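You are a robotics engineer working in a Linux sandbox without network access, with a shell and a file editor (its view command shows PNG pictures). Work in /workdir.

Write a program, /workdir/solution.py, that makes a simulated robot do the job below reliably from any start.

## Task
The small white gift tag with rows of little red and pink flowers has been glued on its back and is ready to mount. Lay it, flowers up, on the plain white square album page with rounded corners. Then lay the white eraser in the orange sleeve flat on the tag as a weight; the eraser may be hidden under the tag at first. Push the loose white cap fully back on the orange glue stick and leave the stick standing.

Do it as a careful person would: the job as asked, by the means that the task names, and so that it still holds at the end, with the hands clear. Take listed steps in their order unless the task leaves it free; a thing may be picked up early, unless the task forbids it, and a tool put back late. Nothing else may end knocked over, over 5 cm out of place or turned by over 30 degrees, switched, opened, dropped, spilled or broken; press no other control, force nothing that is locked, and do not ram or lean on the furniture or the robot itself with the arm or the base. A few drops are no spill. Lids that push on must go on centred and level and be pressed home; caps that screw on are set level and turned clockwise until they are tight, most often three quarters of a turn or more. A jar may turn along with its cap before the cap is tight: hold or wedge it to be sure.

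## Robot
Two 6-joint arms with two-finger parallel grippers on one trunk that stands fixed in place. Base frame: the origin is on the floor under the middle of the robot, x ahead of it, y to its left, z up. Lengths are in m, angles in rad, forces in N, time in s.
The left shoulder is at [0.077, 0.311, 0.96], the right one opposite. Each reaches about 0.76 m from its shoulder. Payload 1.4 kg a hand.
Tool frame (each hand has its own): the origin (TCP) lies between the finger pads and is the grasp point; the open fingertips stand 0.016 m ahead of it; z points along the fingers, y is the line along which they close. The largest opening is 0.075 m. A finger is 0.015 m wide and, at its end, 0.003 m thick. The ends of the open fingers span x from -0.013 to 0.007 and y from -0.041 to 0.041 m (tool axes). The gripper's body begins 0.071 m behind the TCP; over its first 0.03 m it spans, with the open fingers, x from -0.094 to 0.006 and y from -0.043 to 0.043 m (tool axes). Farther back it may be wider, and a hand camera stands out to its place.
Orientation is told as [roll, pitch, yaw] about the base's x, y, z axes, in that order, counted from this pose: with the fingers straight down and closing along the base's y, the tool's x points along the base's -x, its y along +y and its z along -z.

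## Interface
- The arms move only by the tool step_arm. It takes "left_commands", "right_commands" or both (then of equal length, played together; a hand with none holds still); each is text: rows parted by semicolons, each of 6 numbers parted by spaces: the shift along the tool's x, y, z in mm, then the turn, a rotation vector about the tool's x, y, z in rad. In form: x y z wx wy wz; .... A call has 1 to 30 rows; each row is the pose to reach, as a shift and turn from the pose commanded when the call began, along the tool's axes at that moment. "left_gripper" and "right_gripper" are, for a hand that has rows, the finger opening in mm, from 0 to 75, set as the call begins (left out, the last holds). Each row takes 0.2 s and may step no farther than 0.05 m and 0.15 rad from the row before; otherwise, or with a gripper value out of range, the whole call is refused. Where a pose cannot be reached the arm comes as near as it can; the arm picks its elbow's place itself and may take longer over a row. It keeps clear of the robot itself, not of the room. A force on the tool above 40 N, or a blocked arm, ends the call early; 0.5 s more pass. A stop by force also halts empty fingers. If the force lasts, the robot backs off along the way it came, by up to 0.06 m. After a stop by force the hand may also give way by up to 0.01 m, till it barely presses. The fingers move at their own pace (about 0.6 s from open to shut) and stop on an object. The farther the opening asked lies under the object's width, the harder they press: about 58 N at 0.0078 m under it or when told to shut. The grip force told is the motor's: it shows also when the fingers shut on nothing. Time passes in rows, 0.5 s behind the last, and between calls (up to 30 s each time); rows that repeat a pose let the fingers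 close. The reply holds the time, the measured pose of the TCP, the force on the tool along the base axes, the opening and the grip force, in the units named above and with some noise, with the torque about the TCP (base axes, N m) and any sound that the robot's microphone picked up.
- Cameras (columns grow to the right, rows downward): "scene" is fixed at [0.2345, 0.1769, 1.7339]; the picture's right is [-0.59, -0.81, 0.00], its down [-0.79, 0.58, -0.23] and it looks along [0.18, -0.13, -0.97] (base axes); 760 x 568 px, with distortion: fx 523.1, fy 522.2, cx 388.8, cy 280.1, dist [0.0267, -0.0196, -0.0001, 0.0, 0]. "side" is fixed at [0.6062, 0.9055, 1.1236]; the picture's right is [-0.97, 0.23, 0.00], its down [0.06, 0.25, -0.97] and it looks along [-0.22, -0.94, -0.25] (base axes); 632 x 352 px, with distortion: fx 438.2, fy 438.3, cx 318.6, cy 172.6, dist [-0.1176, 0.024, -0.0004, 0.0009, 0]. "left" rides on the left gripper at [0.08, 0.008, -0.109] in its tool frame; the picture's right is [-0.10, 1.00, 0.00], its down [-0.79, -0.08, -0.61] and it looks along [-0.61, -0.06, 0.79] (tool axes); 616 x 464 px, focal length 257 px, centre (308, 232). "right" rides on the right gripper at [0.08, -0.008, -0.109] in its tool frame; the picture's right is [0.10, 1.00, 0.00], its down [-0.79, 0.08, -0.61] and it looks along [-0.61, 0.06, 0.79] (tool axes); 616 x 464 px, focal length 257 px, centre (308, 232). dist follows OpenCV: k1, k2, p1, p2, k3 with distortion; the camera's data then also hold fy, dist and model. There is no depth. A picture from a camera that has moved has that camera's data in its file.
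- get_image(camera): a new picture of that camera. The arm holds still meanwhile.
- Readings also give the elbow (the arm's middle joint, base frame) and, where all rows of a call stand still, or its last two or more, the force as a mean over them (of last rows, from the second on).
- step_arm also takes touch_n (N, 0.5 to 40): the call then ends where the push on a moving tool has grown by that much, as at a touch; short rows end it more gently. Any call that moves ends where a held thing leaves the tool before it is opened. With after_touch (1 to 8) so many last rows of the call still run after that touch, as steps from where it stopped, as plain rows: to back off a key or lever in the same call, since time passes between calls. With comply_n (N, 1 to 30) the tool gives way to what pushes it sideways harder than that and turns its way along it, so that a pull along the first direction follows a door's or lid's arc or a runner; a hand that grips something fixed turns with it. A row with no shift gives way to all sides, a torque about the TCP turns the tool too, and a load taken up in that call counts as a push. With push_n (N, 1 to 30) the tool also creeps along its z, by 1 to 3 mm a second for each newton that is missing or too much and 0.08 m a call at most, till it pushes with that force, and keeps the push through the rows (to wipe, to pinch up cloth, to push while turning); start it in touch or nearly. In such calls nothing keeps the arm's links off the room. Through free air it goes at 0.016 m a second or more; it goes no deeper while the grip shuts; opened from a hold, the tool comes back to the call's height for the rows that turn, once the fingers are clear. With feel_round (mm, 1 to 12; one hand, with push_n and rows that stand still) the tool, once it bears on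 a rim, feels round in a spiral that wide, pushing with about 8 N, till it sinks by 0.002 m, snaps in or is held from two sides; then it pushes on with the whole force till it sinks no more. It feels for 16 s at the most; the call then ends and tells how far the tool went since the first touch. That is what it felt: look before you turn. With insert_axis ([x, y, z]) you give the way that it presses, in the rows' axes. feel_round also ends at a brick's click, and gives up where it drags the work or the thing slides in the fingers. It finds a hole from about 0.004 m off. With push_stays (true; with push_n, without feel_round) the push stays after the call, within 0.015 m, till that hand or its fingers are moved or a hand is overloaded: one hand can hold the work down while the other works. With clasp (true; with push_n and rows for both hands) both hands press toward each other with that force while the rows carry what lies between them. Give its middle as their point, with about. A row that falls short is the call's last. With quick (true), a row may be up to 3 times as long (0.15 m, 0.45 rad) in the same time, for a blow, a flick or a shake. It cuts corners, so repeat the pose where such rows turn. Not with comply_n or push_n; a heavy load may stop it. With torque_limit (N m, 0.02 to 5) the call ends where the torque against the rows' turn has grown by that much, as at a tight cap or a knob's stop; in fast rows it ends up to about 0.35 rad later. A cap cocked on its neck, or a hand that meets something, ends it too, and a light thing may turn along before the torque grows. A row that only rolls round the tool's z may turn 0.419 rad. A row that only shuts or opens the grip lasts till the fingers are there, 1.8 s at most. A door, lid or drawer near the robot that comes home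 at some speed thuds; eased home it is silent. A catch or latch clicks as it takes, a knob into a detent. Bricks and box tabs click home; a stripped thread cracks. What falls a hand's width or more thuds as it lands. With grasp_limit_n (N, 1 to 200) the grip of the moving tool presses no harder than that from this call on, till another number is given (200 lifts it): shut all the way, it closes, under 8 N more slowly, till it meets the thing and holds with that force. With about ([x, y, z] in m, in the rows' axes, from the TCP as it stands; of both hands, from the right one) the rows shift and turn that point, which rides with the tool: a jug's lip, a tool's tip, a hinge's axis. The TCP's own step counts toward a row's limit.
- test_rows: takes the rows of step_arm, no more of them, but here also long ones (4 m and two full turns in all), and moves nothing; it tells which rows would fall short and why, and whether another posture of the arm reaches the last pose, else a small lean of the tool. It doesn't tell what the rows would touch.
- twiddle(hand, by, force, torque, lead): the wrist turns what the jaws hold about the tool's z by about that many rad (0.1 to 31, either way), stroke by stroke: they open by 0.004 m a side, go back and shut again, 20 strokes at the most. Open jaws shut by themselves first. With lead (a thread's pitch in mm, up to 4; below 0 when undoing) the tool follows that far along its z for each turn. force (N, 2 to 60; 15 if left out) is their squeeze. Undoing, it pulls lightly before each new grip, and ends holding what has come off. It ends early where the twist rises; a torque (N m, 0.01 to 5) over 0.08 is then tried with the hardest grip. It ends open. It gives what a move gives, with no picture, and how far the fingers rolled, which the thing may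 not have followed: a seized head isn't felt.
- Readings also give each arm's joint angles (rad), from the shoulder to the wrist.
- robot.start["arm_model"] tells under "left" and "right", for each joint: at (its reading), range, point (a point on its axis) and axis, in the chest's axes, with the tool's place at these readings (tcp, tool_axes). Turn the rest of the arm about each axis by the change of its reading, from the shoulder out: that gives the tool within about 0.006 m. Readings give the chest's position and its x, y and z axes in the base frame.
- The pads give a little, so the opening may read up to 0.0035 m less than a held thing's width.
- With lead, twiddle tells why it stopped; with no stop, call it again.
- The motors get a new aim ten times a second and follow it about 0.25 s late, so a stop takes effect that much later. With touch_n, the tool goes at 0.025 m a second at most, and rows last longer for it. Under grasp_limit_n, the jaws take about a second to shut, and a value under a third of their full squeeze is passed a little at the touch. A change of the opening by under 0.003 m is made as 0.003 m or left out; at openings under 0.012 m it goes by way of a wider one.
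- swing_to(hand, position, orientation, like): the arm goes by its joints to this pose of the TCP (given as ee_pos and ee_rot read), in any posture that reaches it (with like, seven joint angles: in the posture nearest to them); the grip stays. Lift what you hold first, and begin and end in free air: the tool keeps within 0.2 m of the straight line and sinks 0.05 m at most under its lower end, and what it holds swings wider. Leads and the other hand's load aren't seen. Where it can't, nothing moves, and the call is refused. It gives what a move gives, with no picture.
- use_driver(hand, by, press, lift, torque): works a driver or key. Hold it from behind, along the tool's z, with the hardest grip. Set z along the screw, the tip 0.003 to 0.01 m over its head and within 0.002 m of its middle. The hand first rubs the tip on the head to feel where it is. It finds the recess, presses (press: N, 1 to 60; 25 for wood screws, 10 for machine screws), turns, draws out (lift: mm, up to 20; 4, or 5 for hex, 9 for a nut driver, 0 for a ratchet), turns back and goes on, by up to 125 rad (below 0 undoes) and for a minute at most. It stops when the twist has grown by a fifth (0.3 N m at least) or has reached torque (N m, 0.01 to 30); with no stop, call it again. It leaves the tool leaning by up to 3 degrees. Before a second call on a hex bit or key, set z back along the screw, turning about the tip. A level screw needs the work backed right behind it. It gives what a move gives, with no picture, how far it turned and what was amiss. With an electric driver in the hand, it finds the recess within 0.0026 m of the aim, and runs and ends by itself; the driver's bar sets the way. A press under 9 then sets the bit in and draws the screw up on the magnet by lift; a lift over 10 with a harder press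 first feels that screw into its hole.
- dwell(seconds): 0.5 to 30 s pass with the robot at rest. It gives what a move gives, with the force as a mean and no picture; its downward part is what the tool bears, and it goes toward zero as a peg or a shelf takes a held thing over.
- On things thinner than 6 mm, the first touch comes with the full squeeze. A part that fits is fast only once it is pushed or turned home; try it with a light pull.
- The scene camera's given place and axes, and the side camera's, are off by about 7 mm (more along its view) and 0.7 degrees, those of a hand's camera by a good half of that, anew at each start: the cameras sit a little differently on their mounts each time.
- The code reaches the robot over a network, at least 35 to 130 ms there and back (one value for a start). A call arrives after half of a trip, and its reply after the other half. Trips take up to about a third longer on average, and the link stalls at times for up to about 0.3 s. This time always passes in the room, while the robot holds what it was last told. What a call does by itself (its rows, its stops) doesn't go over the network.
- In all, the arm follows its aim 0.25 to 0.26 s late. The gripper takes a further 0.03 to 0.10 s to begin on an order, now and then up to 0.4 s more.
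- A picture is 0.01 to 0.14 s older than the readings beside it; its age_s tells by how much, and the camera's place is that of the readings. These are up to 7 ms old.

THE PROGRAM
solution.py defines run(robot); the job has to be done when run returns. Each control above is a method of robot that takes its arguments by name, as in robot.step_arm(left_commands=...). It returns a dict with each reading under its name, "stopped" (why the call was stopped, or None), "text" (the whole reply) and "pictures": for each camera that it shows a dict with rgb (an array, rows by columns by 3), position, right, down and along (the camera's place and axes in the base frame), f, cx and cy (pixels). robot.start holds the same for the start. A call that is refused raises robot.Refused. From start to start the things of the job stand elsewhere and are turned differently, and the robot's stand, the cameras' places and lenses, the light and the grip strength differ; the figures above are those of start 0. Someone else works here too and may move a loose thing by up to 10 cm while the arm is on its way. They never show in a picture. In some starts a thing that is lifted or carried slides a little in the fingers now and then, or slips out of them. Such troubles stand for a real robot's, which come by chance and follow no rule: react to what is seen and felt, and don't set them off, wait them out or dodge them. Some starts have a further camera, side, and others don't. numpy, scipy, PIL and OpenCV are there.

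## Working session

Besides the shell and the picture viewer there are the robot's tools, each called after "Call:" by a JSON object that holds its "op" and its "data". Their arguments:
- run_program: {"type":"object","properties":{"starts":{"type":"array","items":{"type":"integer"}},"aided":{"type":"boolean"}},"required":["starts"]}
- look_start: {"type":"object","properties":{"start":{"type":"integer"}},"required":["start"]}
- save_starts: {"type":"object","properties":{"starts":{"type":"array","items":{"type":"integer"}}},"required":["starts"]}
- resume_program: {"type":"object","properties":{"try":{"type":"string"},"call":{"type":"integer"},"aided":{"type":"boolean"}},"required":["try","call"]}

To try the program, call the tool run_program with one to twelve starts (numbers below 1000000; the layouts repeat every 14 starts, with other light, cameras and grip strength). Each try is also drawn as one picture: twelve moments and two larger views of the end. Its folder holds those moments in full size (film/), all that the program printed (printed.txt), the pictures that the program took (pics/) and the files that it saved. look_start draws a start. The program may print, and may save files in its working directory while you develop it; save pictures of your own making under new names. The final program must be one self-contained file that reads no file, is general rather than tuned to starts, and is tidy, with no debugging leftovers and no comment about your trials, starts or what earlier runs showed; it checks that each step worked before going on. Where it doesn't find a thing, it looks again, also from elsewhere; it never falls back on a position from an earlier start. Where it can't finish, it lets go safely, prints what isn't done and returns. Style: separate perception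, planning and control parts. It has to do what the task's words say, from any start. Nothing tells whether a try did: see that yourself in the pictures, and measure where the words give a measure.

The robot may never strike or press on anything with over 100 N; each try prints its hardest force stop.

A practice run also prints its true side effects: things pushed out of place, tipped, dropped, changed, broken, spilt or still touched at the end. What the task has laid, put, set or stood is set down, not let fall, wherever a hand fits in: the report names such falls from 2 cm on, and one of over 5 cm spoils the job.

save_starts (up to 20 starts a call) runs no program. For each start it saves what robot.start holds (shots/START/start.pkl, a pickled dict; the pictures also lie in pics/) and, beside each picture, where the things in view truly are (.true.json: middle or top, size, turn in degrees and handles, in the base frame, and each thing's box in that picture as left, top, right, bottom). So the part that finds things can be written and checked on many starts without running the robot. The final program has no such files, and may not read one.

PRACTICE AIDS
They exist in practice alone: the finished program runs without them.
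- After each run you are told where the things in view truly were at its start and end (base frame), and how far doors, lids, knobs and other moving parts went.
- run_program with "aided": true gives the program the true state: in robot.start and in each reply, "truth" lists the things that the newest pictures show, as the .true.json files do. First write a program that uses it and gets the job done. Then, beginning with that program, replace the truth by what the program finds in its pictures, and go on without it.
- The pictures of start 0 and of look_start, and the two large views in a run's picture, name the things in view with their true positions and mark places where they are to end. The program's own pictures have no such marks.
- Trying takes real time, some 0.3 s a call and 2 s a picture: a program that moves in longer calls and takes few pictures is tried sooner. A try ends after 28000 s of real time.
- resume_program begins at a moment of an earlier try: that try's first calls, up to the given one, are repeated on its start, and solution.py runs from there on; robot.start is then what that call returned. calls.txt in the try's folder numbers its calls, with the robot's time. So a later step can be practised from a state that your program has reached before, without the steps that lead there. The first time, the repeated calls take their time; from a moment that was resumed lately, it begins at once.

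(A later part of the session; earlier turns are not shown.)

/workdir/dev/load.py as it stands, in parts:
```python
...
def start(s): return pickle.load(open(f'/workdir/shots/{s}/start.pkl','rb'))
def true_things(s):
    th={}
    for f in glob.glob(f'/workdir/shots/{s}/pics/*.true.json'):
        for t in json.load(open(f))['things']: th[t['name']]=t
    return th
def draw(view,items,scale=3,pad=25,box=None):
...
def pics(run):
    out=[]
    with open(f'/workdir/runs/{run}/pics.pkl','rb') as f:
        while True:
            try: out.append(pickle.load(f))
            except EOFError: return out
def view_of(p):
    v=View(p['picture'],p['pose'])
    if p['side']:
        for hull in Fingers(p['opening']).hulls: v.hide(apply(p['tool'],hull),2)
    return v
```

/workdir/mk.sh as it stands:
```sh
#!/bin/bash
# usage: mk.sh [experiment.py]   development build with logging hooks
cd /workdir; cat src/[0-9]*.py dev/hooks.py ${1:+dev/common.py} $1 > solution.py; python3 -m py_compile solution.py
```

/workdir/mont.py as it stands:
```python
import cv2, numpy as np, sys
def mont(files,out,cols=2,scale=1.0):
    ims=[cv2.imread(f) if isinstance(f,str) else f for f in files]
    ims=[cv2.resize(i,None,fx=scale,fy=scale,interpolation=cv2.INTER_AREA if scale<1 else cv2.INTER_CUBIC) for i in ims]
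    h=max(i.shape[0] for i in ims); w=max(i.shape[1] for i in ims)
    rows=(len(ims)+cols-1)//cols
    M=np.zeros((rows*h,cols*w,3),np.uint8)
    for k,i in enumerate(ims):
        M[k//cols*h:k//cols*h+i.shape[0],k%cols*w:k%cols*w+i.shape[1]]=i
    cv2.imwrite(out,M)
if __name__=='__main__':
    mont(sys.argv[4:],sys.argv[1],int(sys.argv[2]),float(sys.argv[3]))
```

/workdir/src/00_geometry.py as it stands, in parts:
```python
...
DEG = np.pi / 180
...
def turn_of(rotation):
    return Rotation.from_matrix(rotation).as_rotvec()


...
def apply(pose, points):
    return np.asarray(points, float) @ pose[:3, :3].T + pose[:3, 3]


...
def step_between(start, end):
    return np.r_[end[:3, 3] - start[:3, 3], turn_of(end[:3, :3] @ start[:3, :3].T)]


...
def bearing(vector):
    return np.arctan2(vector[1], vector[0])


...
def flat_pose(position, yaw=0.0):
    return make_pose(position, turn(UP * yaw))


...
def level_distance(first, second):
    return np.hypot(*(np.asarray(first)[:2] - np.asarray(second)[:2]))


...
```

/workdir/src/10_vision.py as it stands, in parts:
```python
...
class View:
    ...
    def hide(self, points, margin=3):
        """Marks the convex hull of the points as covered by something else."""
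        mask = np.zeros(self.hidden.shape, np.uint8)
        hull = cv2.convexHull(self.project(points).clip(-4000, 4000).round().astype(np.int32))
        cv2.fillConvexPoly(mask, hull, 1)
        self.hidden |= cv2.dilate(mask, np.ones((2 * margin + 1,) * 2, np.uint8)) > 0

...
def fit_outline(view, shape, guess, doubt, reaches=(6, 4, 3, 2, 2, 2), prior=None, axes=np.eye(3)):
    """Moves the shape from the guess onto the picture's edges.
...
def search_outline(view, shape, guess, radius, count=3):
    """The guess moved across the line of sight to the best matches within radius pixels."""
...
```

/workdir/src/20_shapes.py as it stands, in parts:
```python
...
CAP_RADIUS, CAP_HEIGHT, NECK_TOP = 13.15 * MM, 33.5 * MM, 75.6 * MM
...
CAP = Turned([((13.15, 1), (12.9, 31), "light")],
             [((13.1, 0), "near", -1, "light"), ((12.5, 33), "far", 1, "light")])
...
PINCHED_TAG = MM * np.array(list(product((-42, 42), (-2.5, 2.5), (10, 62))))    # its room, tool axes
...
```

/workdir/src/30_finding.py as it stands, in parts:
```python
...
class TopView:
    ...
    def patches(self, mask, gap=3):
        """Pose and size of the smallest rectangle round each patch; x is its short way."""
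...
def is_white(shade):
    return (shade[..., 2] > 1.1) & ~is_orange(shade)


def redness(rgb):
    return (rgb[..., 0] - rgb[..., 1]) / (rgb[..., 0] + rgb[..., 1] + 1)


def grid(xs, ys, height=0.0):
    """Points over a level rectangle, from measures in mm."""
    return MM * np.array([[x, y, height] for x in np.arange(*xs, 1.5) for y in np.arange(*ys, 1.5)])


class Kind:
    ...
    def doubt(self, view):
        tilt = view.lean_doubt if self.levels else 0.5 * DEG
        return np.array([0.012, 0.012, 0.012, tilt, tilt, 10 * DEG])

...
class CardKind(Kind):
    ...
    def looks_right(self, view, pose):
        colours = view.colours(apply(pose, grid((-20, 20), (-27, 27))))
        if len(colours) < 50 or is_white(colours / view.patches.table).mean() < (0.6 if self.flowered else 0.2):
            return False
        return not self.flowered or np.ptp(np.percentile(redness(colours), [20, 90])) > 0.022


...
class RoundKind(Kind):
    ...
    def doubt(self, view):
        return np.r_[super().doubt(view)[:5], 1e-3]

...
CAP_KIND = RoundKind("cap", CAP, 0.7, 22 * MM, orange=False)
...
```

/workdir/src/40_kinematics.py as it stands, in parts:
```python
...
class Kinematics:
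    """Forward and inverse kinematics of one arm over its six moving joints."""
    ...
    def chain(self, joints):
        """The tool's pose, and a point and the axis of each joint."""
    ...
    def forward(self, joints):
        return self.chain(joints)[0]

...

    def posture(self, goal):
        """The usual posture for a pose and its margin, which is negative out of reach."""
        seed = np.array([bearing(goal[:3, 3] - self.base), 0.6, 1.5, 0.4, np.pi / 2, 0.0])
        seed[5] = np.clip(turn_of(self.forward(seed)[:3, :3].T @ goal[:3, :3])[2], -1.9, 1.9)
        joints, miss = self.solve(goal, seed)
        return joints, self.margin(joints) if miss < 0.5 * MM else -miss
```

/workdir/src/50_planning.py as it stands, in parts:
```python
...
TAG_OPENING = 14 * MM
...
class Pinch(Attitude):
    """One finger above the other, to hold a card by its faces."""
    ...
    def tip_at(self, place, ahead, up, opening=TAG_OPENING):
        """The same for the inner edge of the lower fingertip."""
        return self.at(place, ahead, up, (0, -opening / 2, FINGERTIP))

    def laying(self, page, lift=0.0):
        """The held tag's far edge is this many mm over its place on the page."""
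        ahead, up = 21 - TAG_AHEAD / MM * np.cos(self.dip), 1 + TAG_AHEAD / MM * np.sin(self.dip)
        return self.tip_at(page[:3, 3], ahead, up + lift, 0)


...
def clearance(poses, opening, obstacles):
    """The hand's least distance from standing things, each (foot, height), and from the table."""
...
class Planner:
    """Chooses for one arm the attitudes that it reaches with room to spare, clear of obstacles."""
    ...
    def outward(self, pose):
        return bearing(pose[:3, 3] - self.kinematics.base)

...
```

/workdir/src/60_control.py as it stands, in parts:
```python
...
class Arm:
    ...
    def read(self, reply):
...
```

Call:
{"op": "run_program", "data": {"starts": [0,6], "aided": true}}

```text
start 0: the program ran to its end; ended at 84 s after 70 calls; force stops 0; side effects: tag floral is still touched; picture: runs/027_start0/film.png
truly, at the start (base frame, m): floral tag middle [0.549, 0.26, 0.772], turned -90.0 degrees; album page middle [0.501, -0.004, 0.76], turned -84.0 degrees; eraser middle [0.55, 0.26, 0.766], turned -90.0 degrees; glue stick middle [0.564, -0.086, 0.803], turned 30.0 degrees; glue stick cap middle [0.49, -0.15, 0.777], turned -90.0 degrees; glue core middle [0.564, -0.086, 0.823], slid to -0.0 (shut 0.0, open 0.012); glue stick knob middle [0.564, -0.086, 0.764], turned to -0.0 degrees (shut 0.0, open 720.0)
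truly, at the end (base frame, m): floral tag middle [0.498, -0.006, 0.798], turned -93.0 degrees; album page middle [0.501, -0.004, 0.76], turned -84.0 degrees; eraser middle [0.55, 0.26, 0.766], turned -89.0 degrees; glue stick middle [0.564, -0.086, 0.803], turned 30.0 degrees; glue core middle [0.564, -0.086, 0.823], slid to -0.0 (shut 0.0, open 0.012); glue stick knob middle [0.564, -0.086, 0.764], turned to -0.0 degrees (shut 0.0, open 720.0); glue stick cap middle [0.49, -0.15, 0.777], turned -90.0 degrees; pear card middle [0.825, -0.118, 0.776], turned 23.0 degrees; bone folder middle [0.836, -0.061, 0.765], turned -174.0 degrees; sewing clip middle [0.817, 0.152, 0.765], turned 4.0 degrees; clip jaw middle [0.819, 0.152, 0.768], turned to 2.0 degrees (shut 0.0, open 32.0); glue bottle middle [0.851, 0.114, 0.782], turned 146.0 degrees; offcut card middle [0.829, -0.171, 0.76], turned 19.0 degrees; booklet cover middle [0.864, 0.142, 0.764], turned to -0.0 degrees (shut 0.0, open 178.0); booklet middle [0.864, 0.143, 0.763], turned -78.0 degrees; cutting mat middle [0.9, 0.1, 0.761], turned -90.0 degrees
truly, parts that move: glue core slides from 0 (shut) to 12 (open) mm: -0 at the start, -0 to -0 on the way, -0 at the end; glue stick knob turns from 0 (shut) to 720 (open) degrees: -0 at the start, -0 to -0 on the way, -0 at the end; clip jaw turns from 0 (shut) to 32 (open) degrees: 2 at the start, 2 to 2 on the way, 2 at the end; tag end turns from 0 (shut) to 80 (open) degrees: 0 at the start, 0 to 0 on the way, 0 at the end; tin lid turns from 0 (shut) to 115 (open) degrees: -0 at the start, -0 to -0 on the way, -0 at the end; booklet cover turns from 0 (shut) to 178 (open) degrees: -0 at the start, -0 to -0 on the way, -0 at the end; tag end turns from 0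 (shut) to 80 (open) degrees: -0 at the start, -0 to -0 on the way, -0 at the end
Not done: the tag is not laid on the page, because the album page is no longer in its place.

start 6: the program ran to its end; ended at 91 s after 71 calls; force stops 0; side effects: tag floral is still touched; picture: runs/027_start6/film.png
truly, at the start (base frame, m): floral tag middle [0.499, 0.26, 0.772], turned -90.0 degrees; album page middle [0.531, -0.038, 0.76], turned 34.0 degrees; eraser middle [0.5, 0.26, 0.766], turned -90.0 degrees; glue stick middle [0.603, -0.134, 0.803], turned 88.0 degrees; glue stick cap middle [0.44, -0.15, 0.777], turned -90.0 degrees; glue core middle [0.603, -0.134, 0.823], slid to -0.0 (shut 0.0, open 0.012); glue stick knob middle [0.603, -0.134, 0.764], turned to -0.0 degrees (shut 0.0, open 720.0)
truly, at the end (base frame, m): floral tag middle [0.529, -0.038, 0.801], turned -108.0 degrees; album page middle [0.531, -0.038, 0.76], turned 34.0 degrees; eraser middle [0.499, 0.259, 0.766], turned -88.0 degrees; glue stick middle [0.603, -0.134, 0.803], turned 88.0 degrees; glue stick cap middle [0.44, -0.15, 0.777], turned -90.0 degrees; glue core middle [0.603, -0.134, 0.823], slid to -0.0 (shut 0.0, open 0.012); glue stick knob middle [0.603, -0.134, 0.764], turned to -0.0 degrees (shut 0.0, open 720.0); pear card middle [0.775, -0.118, 0.776], turned 23.0 degrees; bone folder middle [0.786, -0.061, 0.765], turned -174.0 degrees; offcut card middle [0.779, -0.171, 0.76], turned 19.0 degrees; glue bottle middle [0.801, 0.114, 0.782], turned 146.0 degrees; sewing clip middle [0.767, 0.152, 0.765], turned 4.0 degrees; clip jaw middle [0.769, 0.152, 0.768], turned to 2.0 degrees (shut 0.0, open 32.0); booklet cover middle [0.814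, 0.142, 0.764], turned to -0.0 degrees (shut 0.0, open 178.0); booklet middle [0.814, 0.143, 0.763], turned -78.0 degrees; punch pliers middle [0.863, -0.147, 0.775], turned 22.0 degrees
truly, parts that move: glue core slides from 0 (shut) to 12 (open) mm: -0 at the start, -0 to -0 on the way, -0 at the end; glue stick knob turns from 0 (shut) to 720 (open) degrees: -0 at the start, -0 to -0 on the way, -0 at the end; clip jaw turns from 0 (shut) to 32 (open) degrees: 2 at the start, 2 to 2 on the way, 2 at the end; tag end turns from 0 (shut) to 80 (open) degrees: 0 at the start, 0 to 0 on the way, 0 at the end; tin lid turns from 0 (shut) to 115 (open) degrees: -0 at the start, -0 to -0 on the way, -0 at the end; booklet cover turns from 0 (shut) to 178 (open) degrees: -0 at the start, -0 to -0 on the way, -0 at the end; tag end turns from 0 (shut) to 80 (open) degrees: -0 at the start, -0 to -0 on the way, -0 at the end; tag end turns from 0 (shut) to 80 (open) degrees: 0 at the start, 0 to 0 on the way, 0 at the end
Not done: the tag is not laid on the page, because the album page is no longer in its place.
```

```bash
cd /workdir && grep -E "PIC|fits|track|RES|plan" runs/027_start0/dev.txt | sed -n 14,40p | cut -c1-200; python3 - <<'E'
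import sys; sys.path.insert(0,'dev')
from load import *
P=pics('027_start0'); ims=[]
for k in (6,7,11):
    v=view_of(P[k]); v.hide(apply(P[k]['tool'],PINCHED_TAG),2)
    im=v.rgb[...,::-1].astype('uint8').copy(); im[v.hidden,1]=120
    ims.append(im[70:330,170:400])
mont(ims,'v/a.png',3,1.8)
E
```

```text
    fits floral tag [(0.93, 0.87, 1), (0.93, 0.87, 1), (0.74, 0.87, 1)]
  track floral tag [0.69 1.86 0.   0.   0.   0.2 ]
    PIC 4 left
    PIC 5 scene
    fits album page [(0.99, 1.0, 1), (0.71, 1.0, 1), (0.38, 1.0, 1)]
  plan lay the tag score 0.86 [(366, 31)]
    PIC 6 left
    fits album page [(0.98, 0.74, 1), (0.62, 0.7, 1), (0.54, 0.66, 1)]
  track album page [-14.99  -2.76   0.    -0.     0.     2.05]
  plan lay the tag score 0.85 [(368, 31)]
    PIC 7 left
    fits album page [(0.97, 0.73, 0), (0.97, 0.73, 0), (0.97, 0.73, 0)]
    fits album page []
RES TROUBLE the album page is no longer in its place
    PIC 8 scene
    fits album page [(0.76, 1.0, 1), (0.74, 1.0, 1), (0.38, 1.0, 1)]
    PIC 9 scene
    fits album page [(0.76, 1.0, 1), (0.73, 1.0, 1), (0.38, 1.0, 1)]
    PIC 10 left
    fits album page [(0.99, 0.92, 1), (0.99, 0.92, 1), (0.75, 0.99, 1)]
  plan lay the tag score 0.85 [(368, 31)]
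    PIC 11 left
    fits album page [(0.98, 0.66, 1), (0.98, 0.66, 1), (0.94, 0.64, 1)]
  track album page [-8.57  0.8   0.   -0.   -0.   -0.31]
  plan lay the tag score 0.85 [(368, 31)]
    PIC 12 left
    fits album page [(0.98, 0.71, 0), (0.98, 0.71, 0), (0.93, 0.73, 0)]
```

View /workdir/v/a.png

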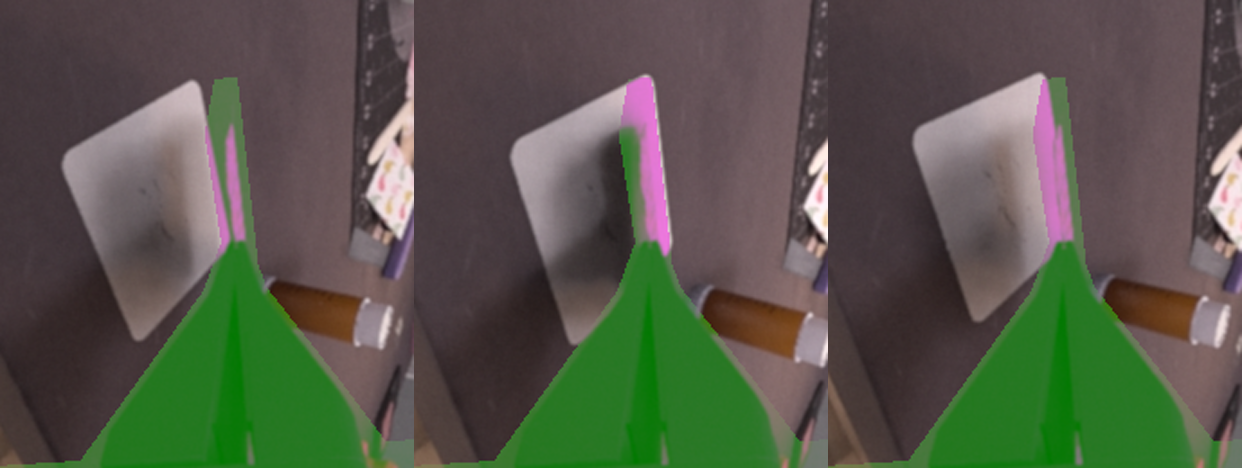

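```bash
cd /workdir && cat > dev/sub.py <<'E'
def sub(f,a,b,n=1):
    f='/workdir/'+f
    s=open(f).read(); assert a in s,(f,a); open(f,'w').write(s.replace(a,b) if n==0 else s.replace(a,b,n))
E
python3 - <<'E'
import sys; sys.path.insert(0,'dev')
from sub import sub
sub('src/30_finding.py','''        colours = view.colours(apply(pose, grid((-20, 20), (-27, 27))))
        if len(colours) < 50 or is_white(colours / view.patches.table).mean() < (0.6 if self.flowered else 0.2):
            return False
        return not self.flowered or np.ptp(np.percentile(redness(colours), [20, 90])) > 0.022
''','''        if not self.flowered:
            return True
        colours = view.colours(apply(pose, grid((-20, 20), (-27, 27))))
        return (len(colours) > 50 and is_white(colours / view.patches.table).mean() > 0.6
                and np.ptp(np.percentile(redness(colours), [20, 90])) > 0.022)
''')
E
./mk.sh
```

```text
(no output)
```

Call:
{"op": "run_program", "data": {"starts": [0,6], "aided": true}}

```text
start 0: the program ran to its end; ended at 138 s after 122 calls; force stops 0; side effects: none; picture: runs/028_start0/film.png
truly, at the start (base frame, m): floral tag middle [0.549, 0.26, 0.772], turned -90.0 degrees; album page middle [0.501, -0.004, 0.76], turned -84.0 degrees; eraser middle [0.55, 0.26, 0.766], turned -90.0 degrees; glue stick middle [0.564, -0.086, 0.803], turned 30.0 degrees; glue stick cap middle [0.49, -0.15, 0.777], turned -90.0 degrees; glue core middle [0.564, -0.086, 0.823], slid to -0.0 (shut 0.0, open 0.012); glue stick knob middle [0.564, -0.086, 0.764], turned to -0.0 degrees (shut 0.0, open 720.0)
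truly, at the end (base frame, m): floral tag middle [0.495, -0.007, 0.761], turned -93.0 degrees; album page middle [0.502, -0.004, 0.76], turned -84.0 degrees; eraser middle [0.489, -0.009, 0.766], turned -91.0 degrees; glue stick middle [0.564, -0.086, 0.803], turned 30.0 degrees
truly, parts that move: glue core slides from 0 (shut) to 12 (open) mm: -0 at the start, -0 to -0 on the way, 0 at the end; glue stick knob turns from 0 (shut) to 720 (open) degrees: -0 at the start, -0 to 0.2 on the way, 0.2 at the end; clip jaw turns from 0 (shut) to 32 (open) degrees: 2 at the start, 2 to 2 on the way, 2 at the end; tag end turns from 0 (shut) to 80 (open) degrees: 0 at the start, 0 to 0 on the way, 0 at the end; tin lid turns from 0 (shut) to 115 (open) degrees: -0 at the start, -0 to -0 on the way, -0 at the end; booklet cover turns from 0 (shut) to 178 (open) degrees: -0 at the start, -0 to -0 on the way, -0 at the end; tag end turns from 0 (shut) to 80 (open) degrees: -0 at the start, -0 to -0 on the way, -0 at the end; pliers handle turns from 0 (shut) to 8 (open) degrees: -0 at the start, -0 to -0 on the way, -0 at the end

start 6: the program ran to its end; ended at 158 s after 146 calls; force stops 0; side effects: none; picture: runs/028_start6/film.png
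truly, at the start (base frame, m): floral tag middle [0.499, 0.26, 0.772], turned -90.0 degrees; album page middle [0.531, -0.038, 0.76], turned 34.0 degrees; eraser middle [0.5, 0.26, 0.766], turned -90.0 degrees; glue stick middle [0.603, -0.134, 0.803], turned 88.0 degrees; glue stick cap middle [0.44, -0.15, 0.777], turned -90.0 degrees; glue core middle [0.603, -0.134, 0.823], slid to -0.0 (shut 0.0, open 0.012); glue stick knob middle [0.603, -0.134, 0.764], turned to -0.0 degrees (shut 0.0, open 720.0)
truly, at the end (base frame, m): floral tag middle [0.538, -0.039, 0.761], turned -109.0 degrees; album page middle [0.543, -0.039, 0.76], turned 35.0 degrees; eraser middle [0.54, -0.048, 0.767], turned -109.0 degrees; glue stick middle [0.603, -0.134, 0.803], turned 88.0 degrees; glue stick cap middle [0.44, -0.15, 0.777], turned -90.0 degrees; glue core middle [0.603, -0.134, 0.823], slid to -0.0 (shut 0.0, open 0.012); glue stick knob middle [0.603, -0.134, 0.764], turned to -0.0 degrees (shut 0.0, open 720.0); pear card middle [0.775, -0.118, 0.776], turned 23.0 degrees; offcut card middle [0.779, -0.171, 0.76], turned 19.0 degrees; bone folder middle [0.786, -0.061, 0.765], turned -174.0 degrees; ruler middle [0.816, -0.221, 0.762], turned -33.0 degrees; rubber stamp middle [0.7, -0.46, 0.792], turned -80.0 degrees; punch pliers middle [0.863, -0.147, 0.775], turned 22.0 degrees; pliers handle middle [0.866, -0.191, 0.774], turned to -0.0 degrees (shut 0.0, open 8.0); luggage tag middle [0.869, -0.171, 0.763], turned -179.0 degrees; glue bottle middle [0.801, 0.114, 0.782], turned 146.0 degrees
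truly, parts that move: glue core slides from 0 (shut) to 12 (open) mm: -0 at the start, -0 to -0 on the way, -0 at the end; glue stick knob turns from 0 (shut) to 720 (open) degrees: -0 at the start, -0 to -0 on the way, -0 at the end; clip jaw turns from 0 (shut) to 32 (open) degrees: 2 at the start, 2 to 2 on the way, 2 at the end; tag end turns from 0 (shut) to 80 (open) degrees: 0 at the start, 0 to 0 on the way, 0 at the end; tin lid turns from 0 (shut) to 115 (open) degrees: -0 at the start, -0 to -0 on the way, -0 at the end; booklet cover turns from 0 (shut) to 178 (open) degrees: -0 at the start, -0 to -0 on the way, -0 at the end; tag end turns from 0 (shut) to 80 (open) degrees: -0 at the start, -0 to -0 on the way, -0 at the end; tag end turns from 0 (shut) to 80 (open) degrees: 0 at the start, 0 to 0 on the way, 0 at the end
Not done: the cap is not on the glue stick, because the cap is no longer in its place.
```

View /workdir/runs/028_start0/film.png

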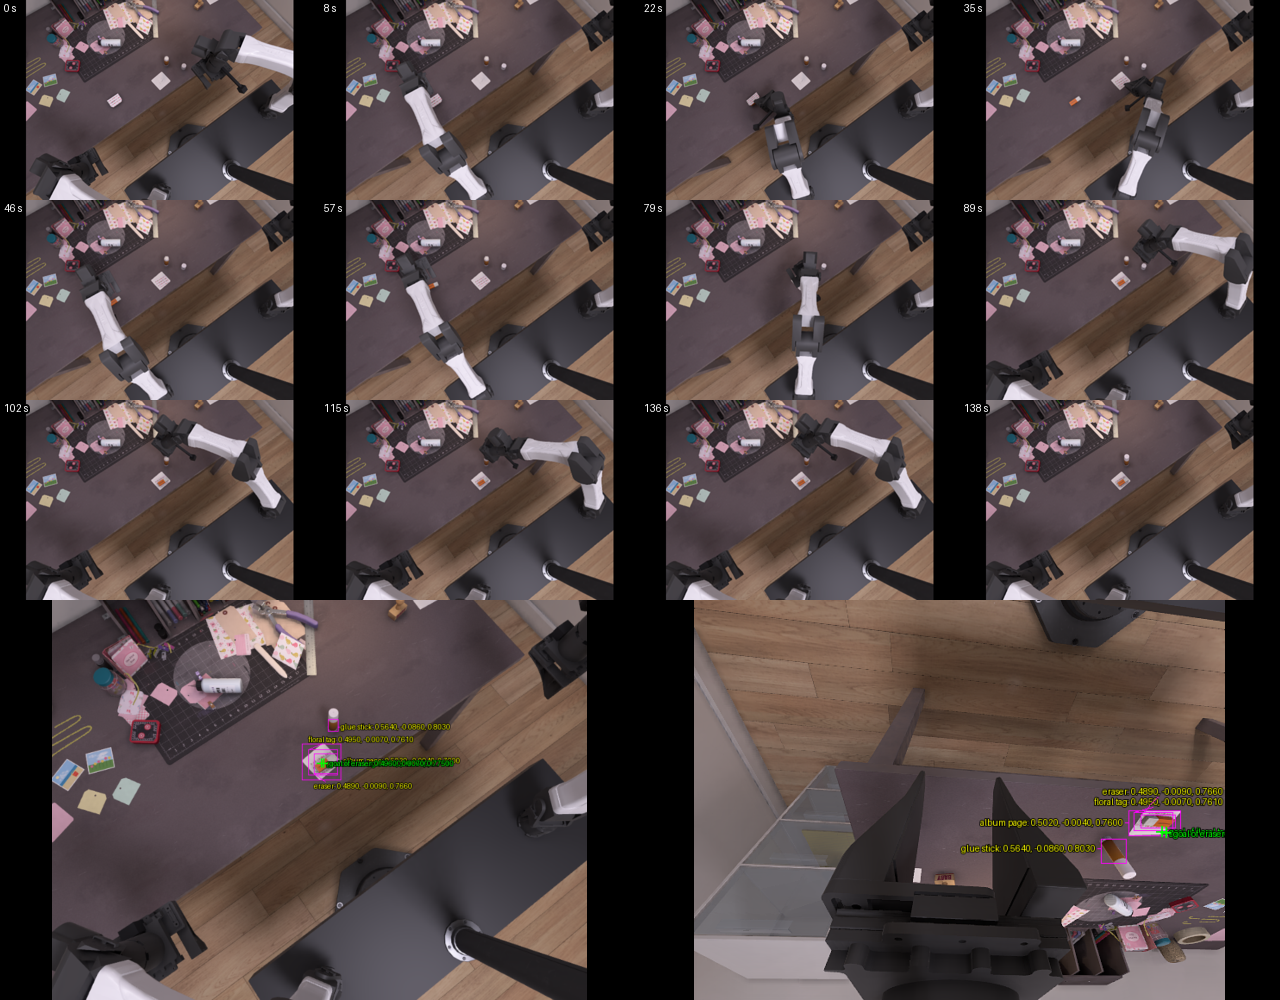

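```bash
cd /workdir && cat runs/028_start0/res.txt; cat runs/028_start6/res.txt;  grep -E "PIC|fits|track|RES|plan|held|flowers" runs/028_start6/dev.txt | cut -c1-160 | sed -n 15,85p
```

```text
tag on page [-4.2  10.95] -8
TROUBLE the eraser has moved
eraser [ 1.18  1.77 -2.91]
TROUBLE the glue stick has moved
  depth 3.2 tilt [2.66 0.1  0.  ]  ((0.85, 0), 2)
  depth 8.5 tilt [-0.59  0.27  0.  ]  ((0.844, 1), 0)
  depth 10.2 tilt [1.03 0.2  0.  ]  ((0.842, 1), 1)
  depth 10.2 tilt [1.1  0.25 0.  ]  ((0.842, 1), 1)
  depth 11.8 tilt [0.97 0.06 0.  ] snap ((0.841, 1), 1)
  depth 11.9 tilt [ 0.67 -0.01  0.  ]  ((0.841, 1), 1)
tag on page [ 7.48 -3.91] 37
eraser [ 1.26 -0.07 -0.42]
TROUBLE the cap is no longer in its place
TROUBLE the cap is no longer in its place
TROUBLE the cap is no longer in its place
TROUBLE the cap is no longer in its place
TROUBLE the cap is no longer in its place
  track floral tag [-0.    0.64  0.   -0.    0.    0.12]
    PIC 4 left
    PIC 5 scene
    fits album page [(0.99, 1.0, 1), (0.76, 1.0, 1)]
  plan lay the tag score 0.12 [(-11, 40)]
    PIC 6 left
    fits album page [(0.96, 0.83, 1), (0.96, 0.83, 1), (0.74, 0.82, 1)]
  track album page [ 5.83 -3.05  0.    0.   -0.    0.53]
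  plan lay the tag score 0.12 [(-11, 40)]
    PIC 7 left
    fits album page [(0.98, 0.72, 1), (0.98, 0.72, 1), (0.98, 0.72, 1)]
  track album page [ 1.69  1.96  0.   -0.    0.    0.36]
    PIC 8 left
    fits album page [(0.95, 0.88, 1), (0.92, 0.73, 1), (0.56, 0.67, 1)]
    PIC 9 left
    flowers [array([45., 64.])]
RES tag on page [ 7.48 -3.91] 37
    PIC 10 left
    fits eraser [(0.67, 1.0, 1), (0.67, 1.0, 1), (0.36, 1.0, 1)]
  plan move the eraser score 0.91 [(0, 55), (-19, 55)]
    PIC 11 left
    fits eraser [(0.63, 1.0, 1), (0.63, 1.0, 1), (0.63, 1.0, 1)]
  track eraser [ 2.97 -1.9   0.    0.93  2.24  0.11]
  plan move the eraser score 0.91 [(0, 55), (-19, 55)]
    PIC 12 left
    fits eraser [(0.62, 1.0, 1), (0.62, 1.0, 1), (0.62, 1.0, 1)]
  track eraser [0.55 0.26 0.   0.53 0.57 0.33]
    PIC 13 left
    held [0.94, 0.94, 0.94] [ 1.27  0.66 -0.18  0.68 -0.32  0.14]
    PIC 14 left
    held [0.94, 0.94, 0.94] [-0.06 -0.01  0.01  0.1   0.37  0.08]
    fits album page [(0.97, 0.61, 1), (0.97, 0.61, 1), (0.96, 0.61, 1)]
  track album page [-2.24 -3.06  0.    0.   -0.   -0.01]
    PIC 15 left
    held [0.95, 0.95, 0.95] [-0.05 -0.03  0.21 -0.03 -0.56  0.02]
    fits album page [(0.93, 0.58, 1), (0.93, 0.58, 1), (0.93, 0.58, 1)]
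  track album page [-2.55 -0.62  0.    0.   -0.   91.22]
    PIC 16 left
    fits eraser [(0.88, 1.0, 1), (0.88, 1.0, 1), (0.88, 1.0, 1)]
RES eraser [ 1.26 -0.07 -0.42]
    PIC 17 scene
    fits glue stick [(0.65, 1.0, 1), (0.65, 1.0, 1), (0.34, 1.0, 0)]
    fits cap [(0.9, 1.0, 1), (0.47, 1.0, 1), (0.4, 1.0, 1)]
    PIC 18 right
    fits glue stick [(0.8, 1.0, 1), (0.38, 1.0, 1), (0.26, 1.0, 0)]
    PIC 19 right
    fits cap [(0.91, 1.0, 1), (0.91, 1.0, 1), (0.5, 1.0, 1)]
  plan move the cap score 0.87 [(23, 58), (17, 58)]
    PIC 20 right
    fits cap [(0.91, 1.0, 1), (0.91, 1.0, 1), (0.53, 1.0, 1)]
  track cap [-0.6  -0.56  0.    0.25 -0.02  0.  ]
    PIC 21 right
    fits cap [(0.59, 1.0, 1), (0.24, 1.0, 1), (0.23, 0.92, 1)]
    fits cap [(0.58, 0.52, 1), (0.35, 0.67, 1), (0.33, 0.67, 0)]
RES TROUBLE the cap is no longer in its place
    PIC 22 scene
    fits glue stick [(0.65, 1.0, 1), (0.65, 1.0, 1), (0.32, 1.0, 0)]
    fits cap [(0.58, 1.0, 1), (0.48, 1.0, 1), (0.4, 1.0, 1)]
    PIC 23 right
    fits glue stick [(0.79, 1.0, 1), (0.59, 1.0, 1), (0.45, 1.0, 1)]
    PIC 24 scene
    fits cap [(0.9, 1.0, 1), (0.53, 1.0, 1), (0.48, 1.0, 1)]
    PIC 25 right
    fits cap [(0.94, 1.0, 1), (0.94, 1.0, 1), (0.94, 1.0, 1)]
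  plan move the cap score 0.87 [(22, 58), (17, 58)]
    PIC 26 right
    fits cap [(0.9, 1.0, 1), (0.9, 1.0, 1), (0.9, 1.0, 1)]
  track cap [-1.32  1.11  0.    0.22 -0.24  0.  ]
    PIC 27 right
    fits cap [(0.59, 1.0, 1), (0.31, 0.93, 1), (0.2, 1.0, 1)]
    fits cap [(0.39, 0.67, 1), (0.33, 0.65, 1), (0.32, 0.72, 0)]
```

```bash
cd /workdir && python3 - <<'E'
import sys; sys.path.insert(0,'dev')
from load import *
P=pics('028_start6'); ims=[]
for k in (20,21,27):
    v=view_of(P[k]); s=[fit_outline(v,CAP,g,CAP_KIND.doubt(v)) for g in search_outline(v,CAP,flat_pose([.44,-.15,.76]),45,3)]
    s=max(s,key=lambda f:f.quality); print(s.quality,s.position)
    ims.append(draw(v,[(CAP,s.pose)],3,box=[240,130,380,280]))
Q=pics('028_start0')
for p in (P[9],Q[9],P[16]):
    im=p['picture']['rgb'][...,::-1]
    ims.append(cv2.resize(im[60:260,215:405],(420,450),interpolation=cv2.INTER_CUBIC))
mont(ims,'v/a.png',3,1)
E
```

```text
0.904985966811062 [ 0.44 -0.14  0.76]
0.5837476060355941 [ 0.44 -0.14  0.76]
0.5773203232163102 [ 0.44 -0.14  0.76]
```

View /workdir/v/a.png

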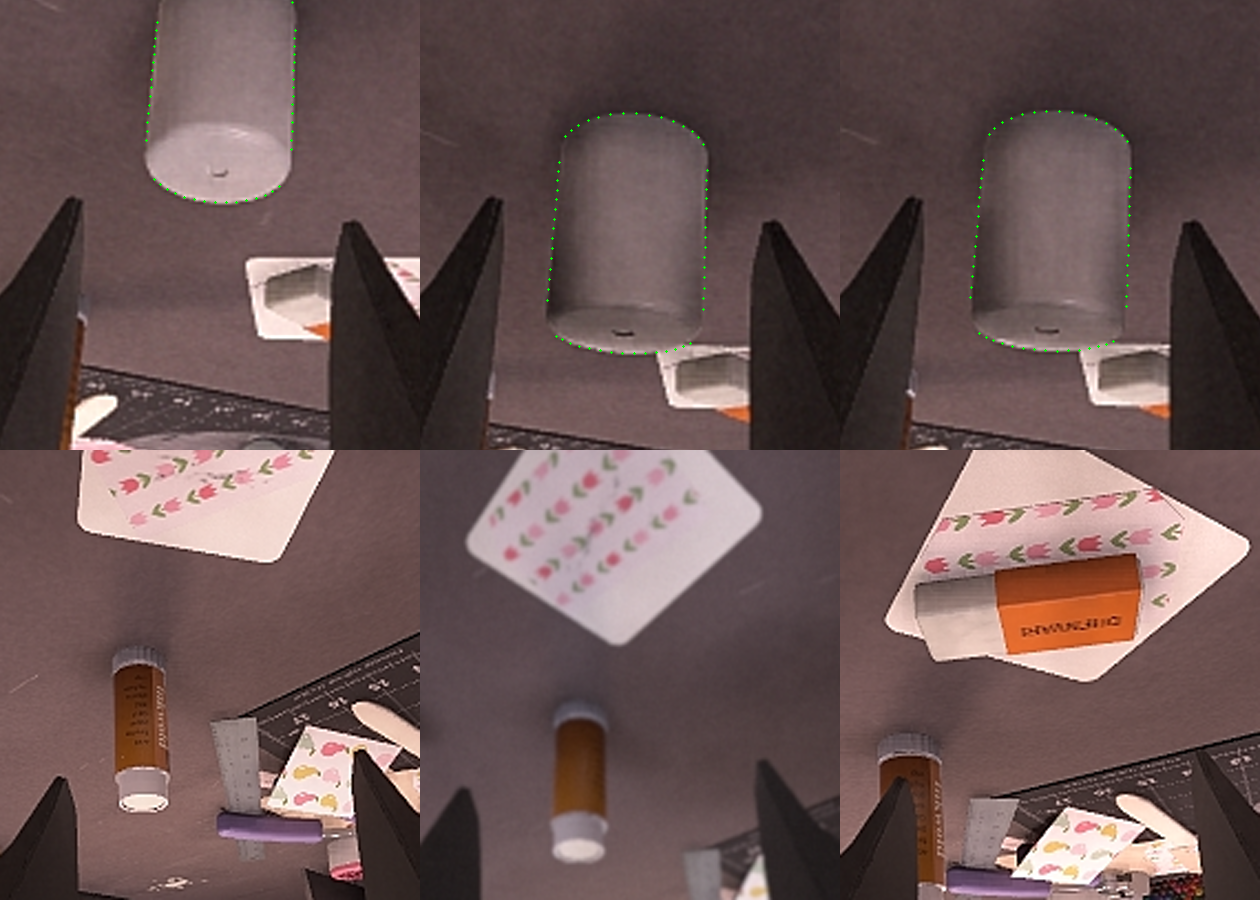

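```bash
cd /workdir && cat dev/t15.py; cat > dev/t16.py <<'E'
from load import *
for s in map(int,sys.argv[1:]):
    st=start(s); T=true_things(s); kin=Kinematics(st,'left')
    g=lambda n:np.array(T[n]['centre'])
    page=flat_pose(g('album page'),T['album page']['yaw']*DEG if abs(T['album page']['yaw'])>7 else T['album page']['yaw'])
    pl=Planner(kin,[(g('glue stick'),NECK_TOP),(g('glue stick cap'),CAP_HEIGHT)])
    print(s,'page',page[:3,3],T['album page']['yaw'],'outward',pl.outward(page)/DEG,'reach',level_distance(page[:3,3],kin.base))
    for yaw in range(-80,50,10):
        row=[]
        for dip in (26,31,40,50):
            p=Pinch(yaw*DEG,dip*DEG); poses=[p.laying(page,30),p.laying(page),p.tip_at(page[:3,3],-45,10)]
            js=[kin.posture(q) for q in poses]; j=min(js,key=lambda a:a[1])
            row.append('%5.2f %5.1f'%(j[1],clearance(poses,TAG_OPENING,pl.obstacles)*1e3))
        print(yaw,' | '.join(row),j[0])
print(kin.low,kin.high)
E
python3 dev/t16.py 6
```

```text
from load import *
import time
def say(*a): print(*a[2:],end=' ')
for s in range(14):
    st=start(s); T=true_things(s); KL=Kinematics(st,'left'); KR=Kinematics(st,'right')
    g=lambda n,dy=0:flat_pose([*T[n]['centre'][:2],TABLE],(T[n]['yaw']+dy)*DEG)
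    tag,page,cap,stick=g('floral tag',90),g('album page'),g('glue stick cap'),g('glue stick')
    PL=Planner(KL,[(cap[:3,3],.034),(stick[:3,3],.076)]); PR=Planner(KR,[(stick[:3,3],.076)]); t0=time.time()
    print(s,end=' ')
    try:
        p=PL.tag_pick(tag); l=PL.tag_lay(page,p.tip_at(tag[:3,3],-15,45)); PL.eraser_move(tag@flat_pose([0,0,0],np.pi/2),flat_pose(page[:3,3],l.yaw)); PR.cap_move(cap,stick)
    except Trouble as e: print(e)
    print('page yaw',round(wrapped(yaw_of(page),np.pi/2)/DEG),'%.1f'%(time.time()-t0))
6 page [ 0.53 -0.04  0.76] 34.0 outward -35.650487417641045 reach 0.5795560512530259
-80 -0.61  23.9 | -0.07  48.4 | -0.09  92.2 | -0.10 102.2 [ 0.45  0.82  1.67  0.19  1.02 -2.06]
-70 -0.66  23.9 | -0.65  48.4 | -0.63  92.2 | -0.60  95.8 [ 0.43  0.79  2.05 -0.23  1.09  2.06]
-60 -0.71  23.9 | -0.70  48.4 | -0.68  88.9 | -0.67  83.2 [ 0.52  0.69  2.03 -0.19  1.22  2.06]
-50 -0.76  23.9 | -0.74  48.4 | -0.73  81.9 | -0.73  78.6 [ 0.56  0.68  2.08 -0.25  1.33  2.06]
-40 -0.80  23.9 | -0.80  48.4 | -0.78  71.2 | -0.78  70.1 [ 0.6   0.68  2.09 -0.22  1.43  2.06]
-30 -0.83  23.9 | -0.85  48.4 | -0.84  55.8 | -0.84  57.2 [ 0.63  0.75  2.19 -0.3   1.52  2.06]
-20 -0.88  23.9 | -0.90  40.7 | -0.91  40.6 | -0.16  44.4 [ 0.78  0.8   1.52  0.13  1.83 -1.14]
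-10 -0.92  23.9 | -0.95  24.7 |  0.56  26.2 |  0.45  31.5 [ 0.81  0.89  1.34  0.32  1.96 -1.06]
0 -0.96   8.8 | -0.97   7.1 |  0.46  10.3 |  0.34  25.7 [ 0.83  0.99  1.14  0.5   2.07 -0.87]
10  0.43  -9.3 |  0.40 -10.7 |  0.33   9.9 |  0.19  12.8 [ 0.84  1.14  0.84  0.75  2.15 -0.68]
20  0.23 -13.2 |  0.19  -5.4 |  0.08  -1.2 | -0.01  12.8 [ 0.85  1.36  0.39  1.09  2.21 -0.48]
30 -0.03 -10.8 | -0.03  -9.6 | -0.03  -2.8 | -0.04  12.8 [ 0.85  1.34  0.43  1.18  2.25 -0.28]
40 -0.07  -7.9 | -0.07  -7.2 | -0.07  -2.8 | -0.07  12.8 [ 0.84  1.5   0.12  1.45  2.27 -0.08]
[-2.58 -1.54  0.03 -1.54  0.03 -2.06] [3.02 2.06 3.05 1.54 3.11 2.06]
```

```bash
cd /workdir && python3 - <<'E'
import sys; sys.path.insert(0,'dev')
from load import *
for side in('left','right'):
    kin=Kinematics(start(6),side)
    for j in ([0,.6,1.5,.4,np.pi/2,0],[0.5,.6,1.5,.4,np.pi/2,0]):
        t,p,a=kin.chain(np.array(j)); print(side,t[:3,3],t[:3,2],t[:3,1]); 
    print(p,a)
E
```

```text
left [0.58 0.3  0.89] [ 0.6 -0.  -0.8] [0. 1. 0.]
left [0.52 0.05 0.89] [ 0.53 -0.29 -0.8 ] [0.48 0.88 0.  ]
[[0.06 0.3  0.92]
 [0.08 0.29 0.96]
 [0.21 0.22 1.18]
 [0.42 0.1  1.11]
 [0.49 0.07 1.07]
 [0.48 0.07 1.02]] [[ 0.    0.   -1.  ]
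 [ 0.48  0.88  0.  ]
 [ 0.48  0.88  0.  ]
 [ 0.48  0.88 -0.  ]
 [ 0.7  -0.38  0.6 ]
 [-0.53  0.29  0.8 ]]
right [ 0.58 -0.3   0.89] [ 0.6 -0.  -0.8] [0. 1. 0.]
right [ 0.52 -0.05  0.89] [ 0.53  0.29 -0.8 ] [-0.48  0.88  0.  ]
[[ 0.06 -0.3   0.92]
 [ 0.08 -0.29  0.96]
 [ 0.21 -0.22  1.18]
 [ 0.42 -0.1   1.11]
 [ 0.49 -0.07  1.07]
 [ 0.48 -0.07  1.02]] [[ 0.    0.    1.  ]
 [-0.48  0.88  0.  ]
 [-0.48  0.88 -0.  ]
 [-0.48  0.88 -0.  ]
 [-0.7  -0.38 -0.6 ]
 [ 0.53  0.29 -0.8 ]]
```

```bash
cd /workdir && python3 - <<'E'
import sys; sys.path.insert(0,'dev')
from sub import sub
sub('src/40_kinematics.py','''

    def posture''','''
    def posture''')
sub('src/40_kinematics.py','''        seed = np.array([bearing(goal[:3, 3] - self.base), 0.6, 1.5, 0.4, np.pi / 2, 0.0])
        seed[5] = np.clip(turn_of(self.forward(seed)[:3, :3].T @ goal[:3, :3])[2], -1.9, 1.9)
''','''        seed = np.array([bearing(goal[:3, 3] - self.base) * self.axes[0, 2], 0.6, 1.5, 0.4, np.pi / 2, 0])
        tool, _, axes = self.chain(seed)
        seed[5] = np.clip(step_between(tool, goal)[3:] @ axes[5], -1.9, 1.9)
''')
E
python3 dev/t16.py 6; python3 dev/t15.py
```

```text
6 page [ 0.53 -0.04  0.76] 34.0 outward -35.650487417641045 reach 0.5795560512530259
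-80 -0.05  23.9 | -0.07  48.4 | -0.09  92.2 | -0.10 102.2 [ 0.45  0.82  1.67  0.19  1.02 -2.06]
-70  0.06  23.9 |  0.01  48.4 | -0.02  92.2 | -0.03  95.8 [ 0.5   0.77  1.79  0.02  1.13 -2.06]
-60  0.23  23.9 |  0.19  48.4 |  0.14  88.9 |  0.11  83.2 [ 0.56  0.75  1.86 -0.11  1.27 -1.95]
-50  0.37  23.9 |  0.35  48.4 |  0.32  81.9 |  0.30  78.6 [ 0.63  0.74  1.89 -0.17  1.42 -1.76]
-40  0.49  23.9 |  0.49  48.4 |  0.49  71.2 |  0.49  70.1 [ 0.7   0.75  1.87 -0.18  1.57 -1.57]
-30  0.57  23.9 |  0.62  48.4 |  0.64  55.8 |  0.57  57.2 [ 0.74  0.76  1.59  0.1   1.71 -1.4 ]
-20  0.69  23.9 |  0.70  40.7 |  0.64  40.6 |  0.52  44.4 [ 0.78  0.82  1.49  0.19  1.84 -1.23]
-10  0.65  23.9 |  0.63  24.7 |  0.56  26.2 |  0.45  31.5 [ 0.81  0.89  1.34  0.32  1.96 -1.06]
0  0.56   8.8 |  0.54   7.1 |  0.46  10.3 |  0.34  25.7 [ 0.83  0.99  1.14  0.5   2.07 -0.87]
10  0.43  -9.3 |  0.40 -10.7 |  0.33   9.9 |  0.19  12.8 [ 0.84  1.14  0.84  0.75  2.15 -0.68]
20  0.23 -13.2 |  0.19  -5.4 |  0.08  -1.2 | -0.01  12.8 [ 0.85  1.5   0.1   1.24  2.21 -0.48]
30 -0.03 -10.8 | -0.03  -9.6 | -0.03  -2.8 | -0.04  12.8 [ 0.85  1.53  0.03  1.38  2.25 -0.28]
40 -0.08  -7.9 | -0.07  -7.2 | -0.07  -2.8 | -0.07  12.8 [ 0.84  1.54  0.03  1.49  2.27 -0.08]
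[-2.58 -1.54  0.03 -1.54  0.03 -2.06] [3.02 2.06 3.05 1.54 3.11 2.06]
0 page yaw 6 0.0
1 page yaw -2 0.0
2 page yaw 44 0.0
3 page yaw -44 0.0
4 page yaw 10 0.2
5 page yaw -45 0.0
6 page yaw 34 0.0
7 page yaw 34 0.0
8 page yaw 28 0.2
9 page yaw -23 0.0
10 page yaw 0 0.0
11 page yaw 5 0.0
12 page yaw 30 0.8
13 page yaw 21 0.0
```

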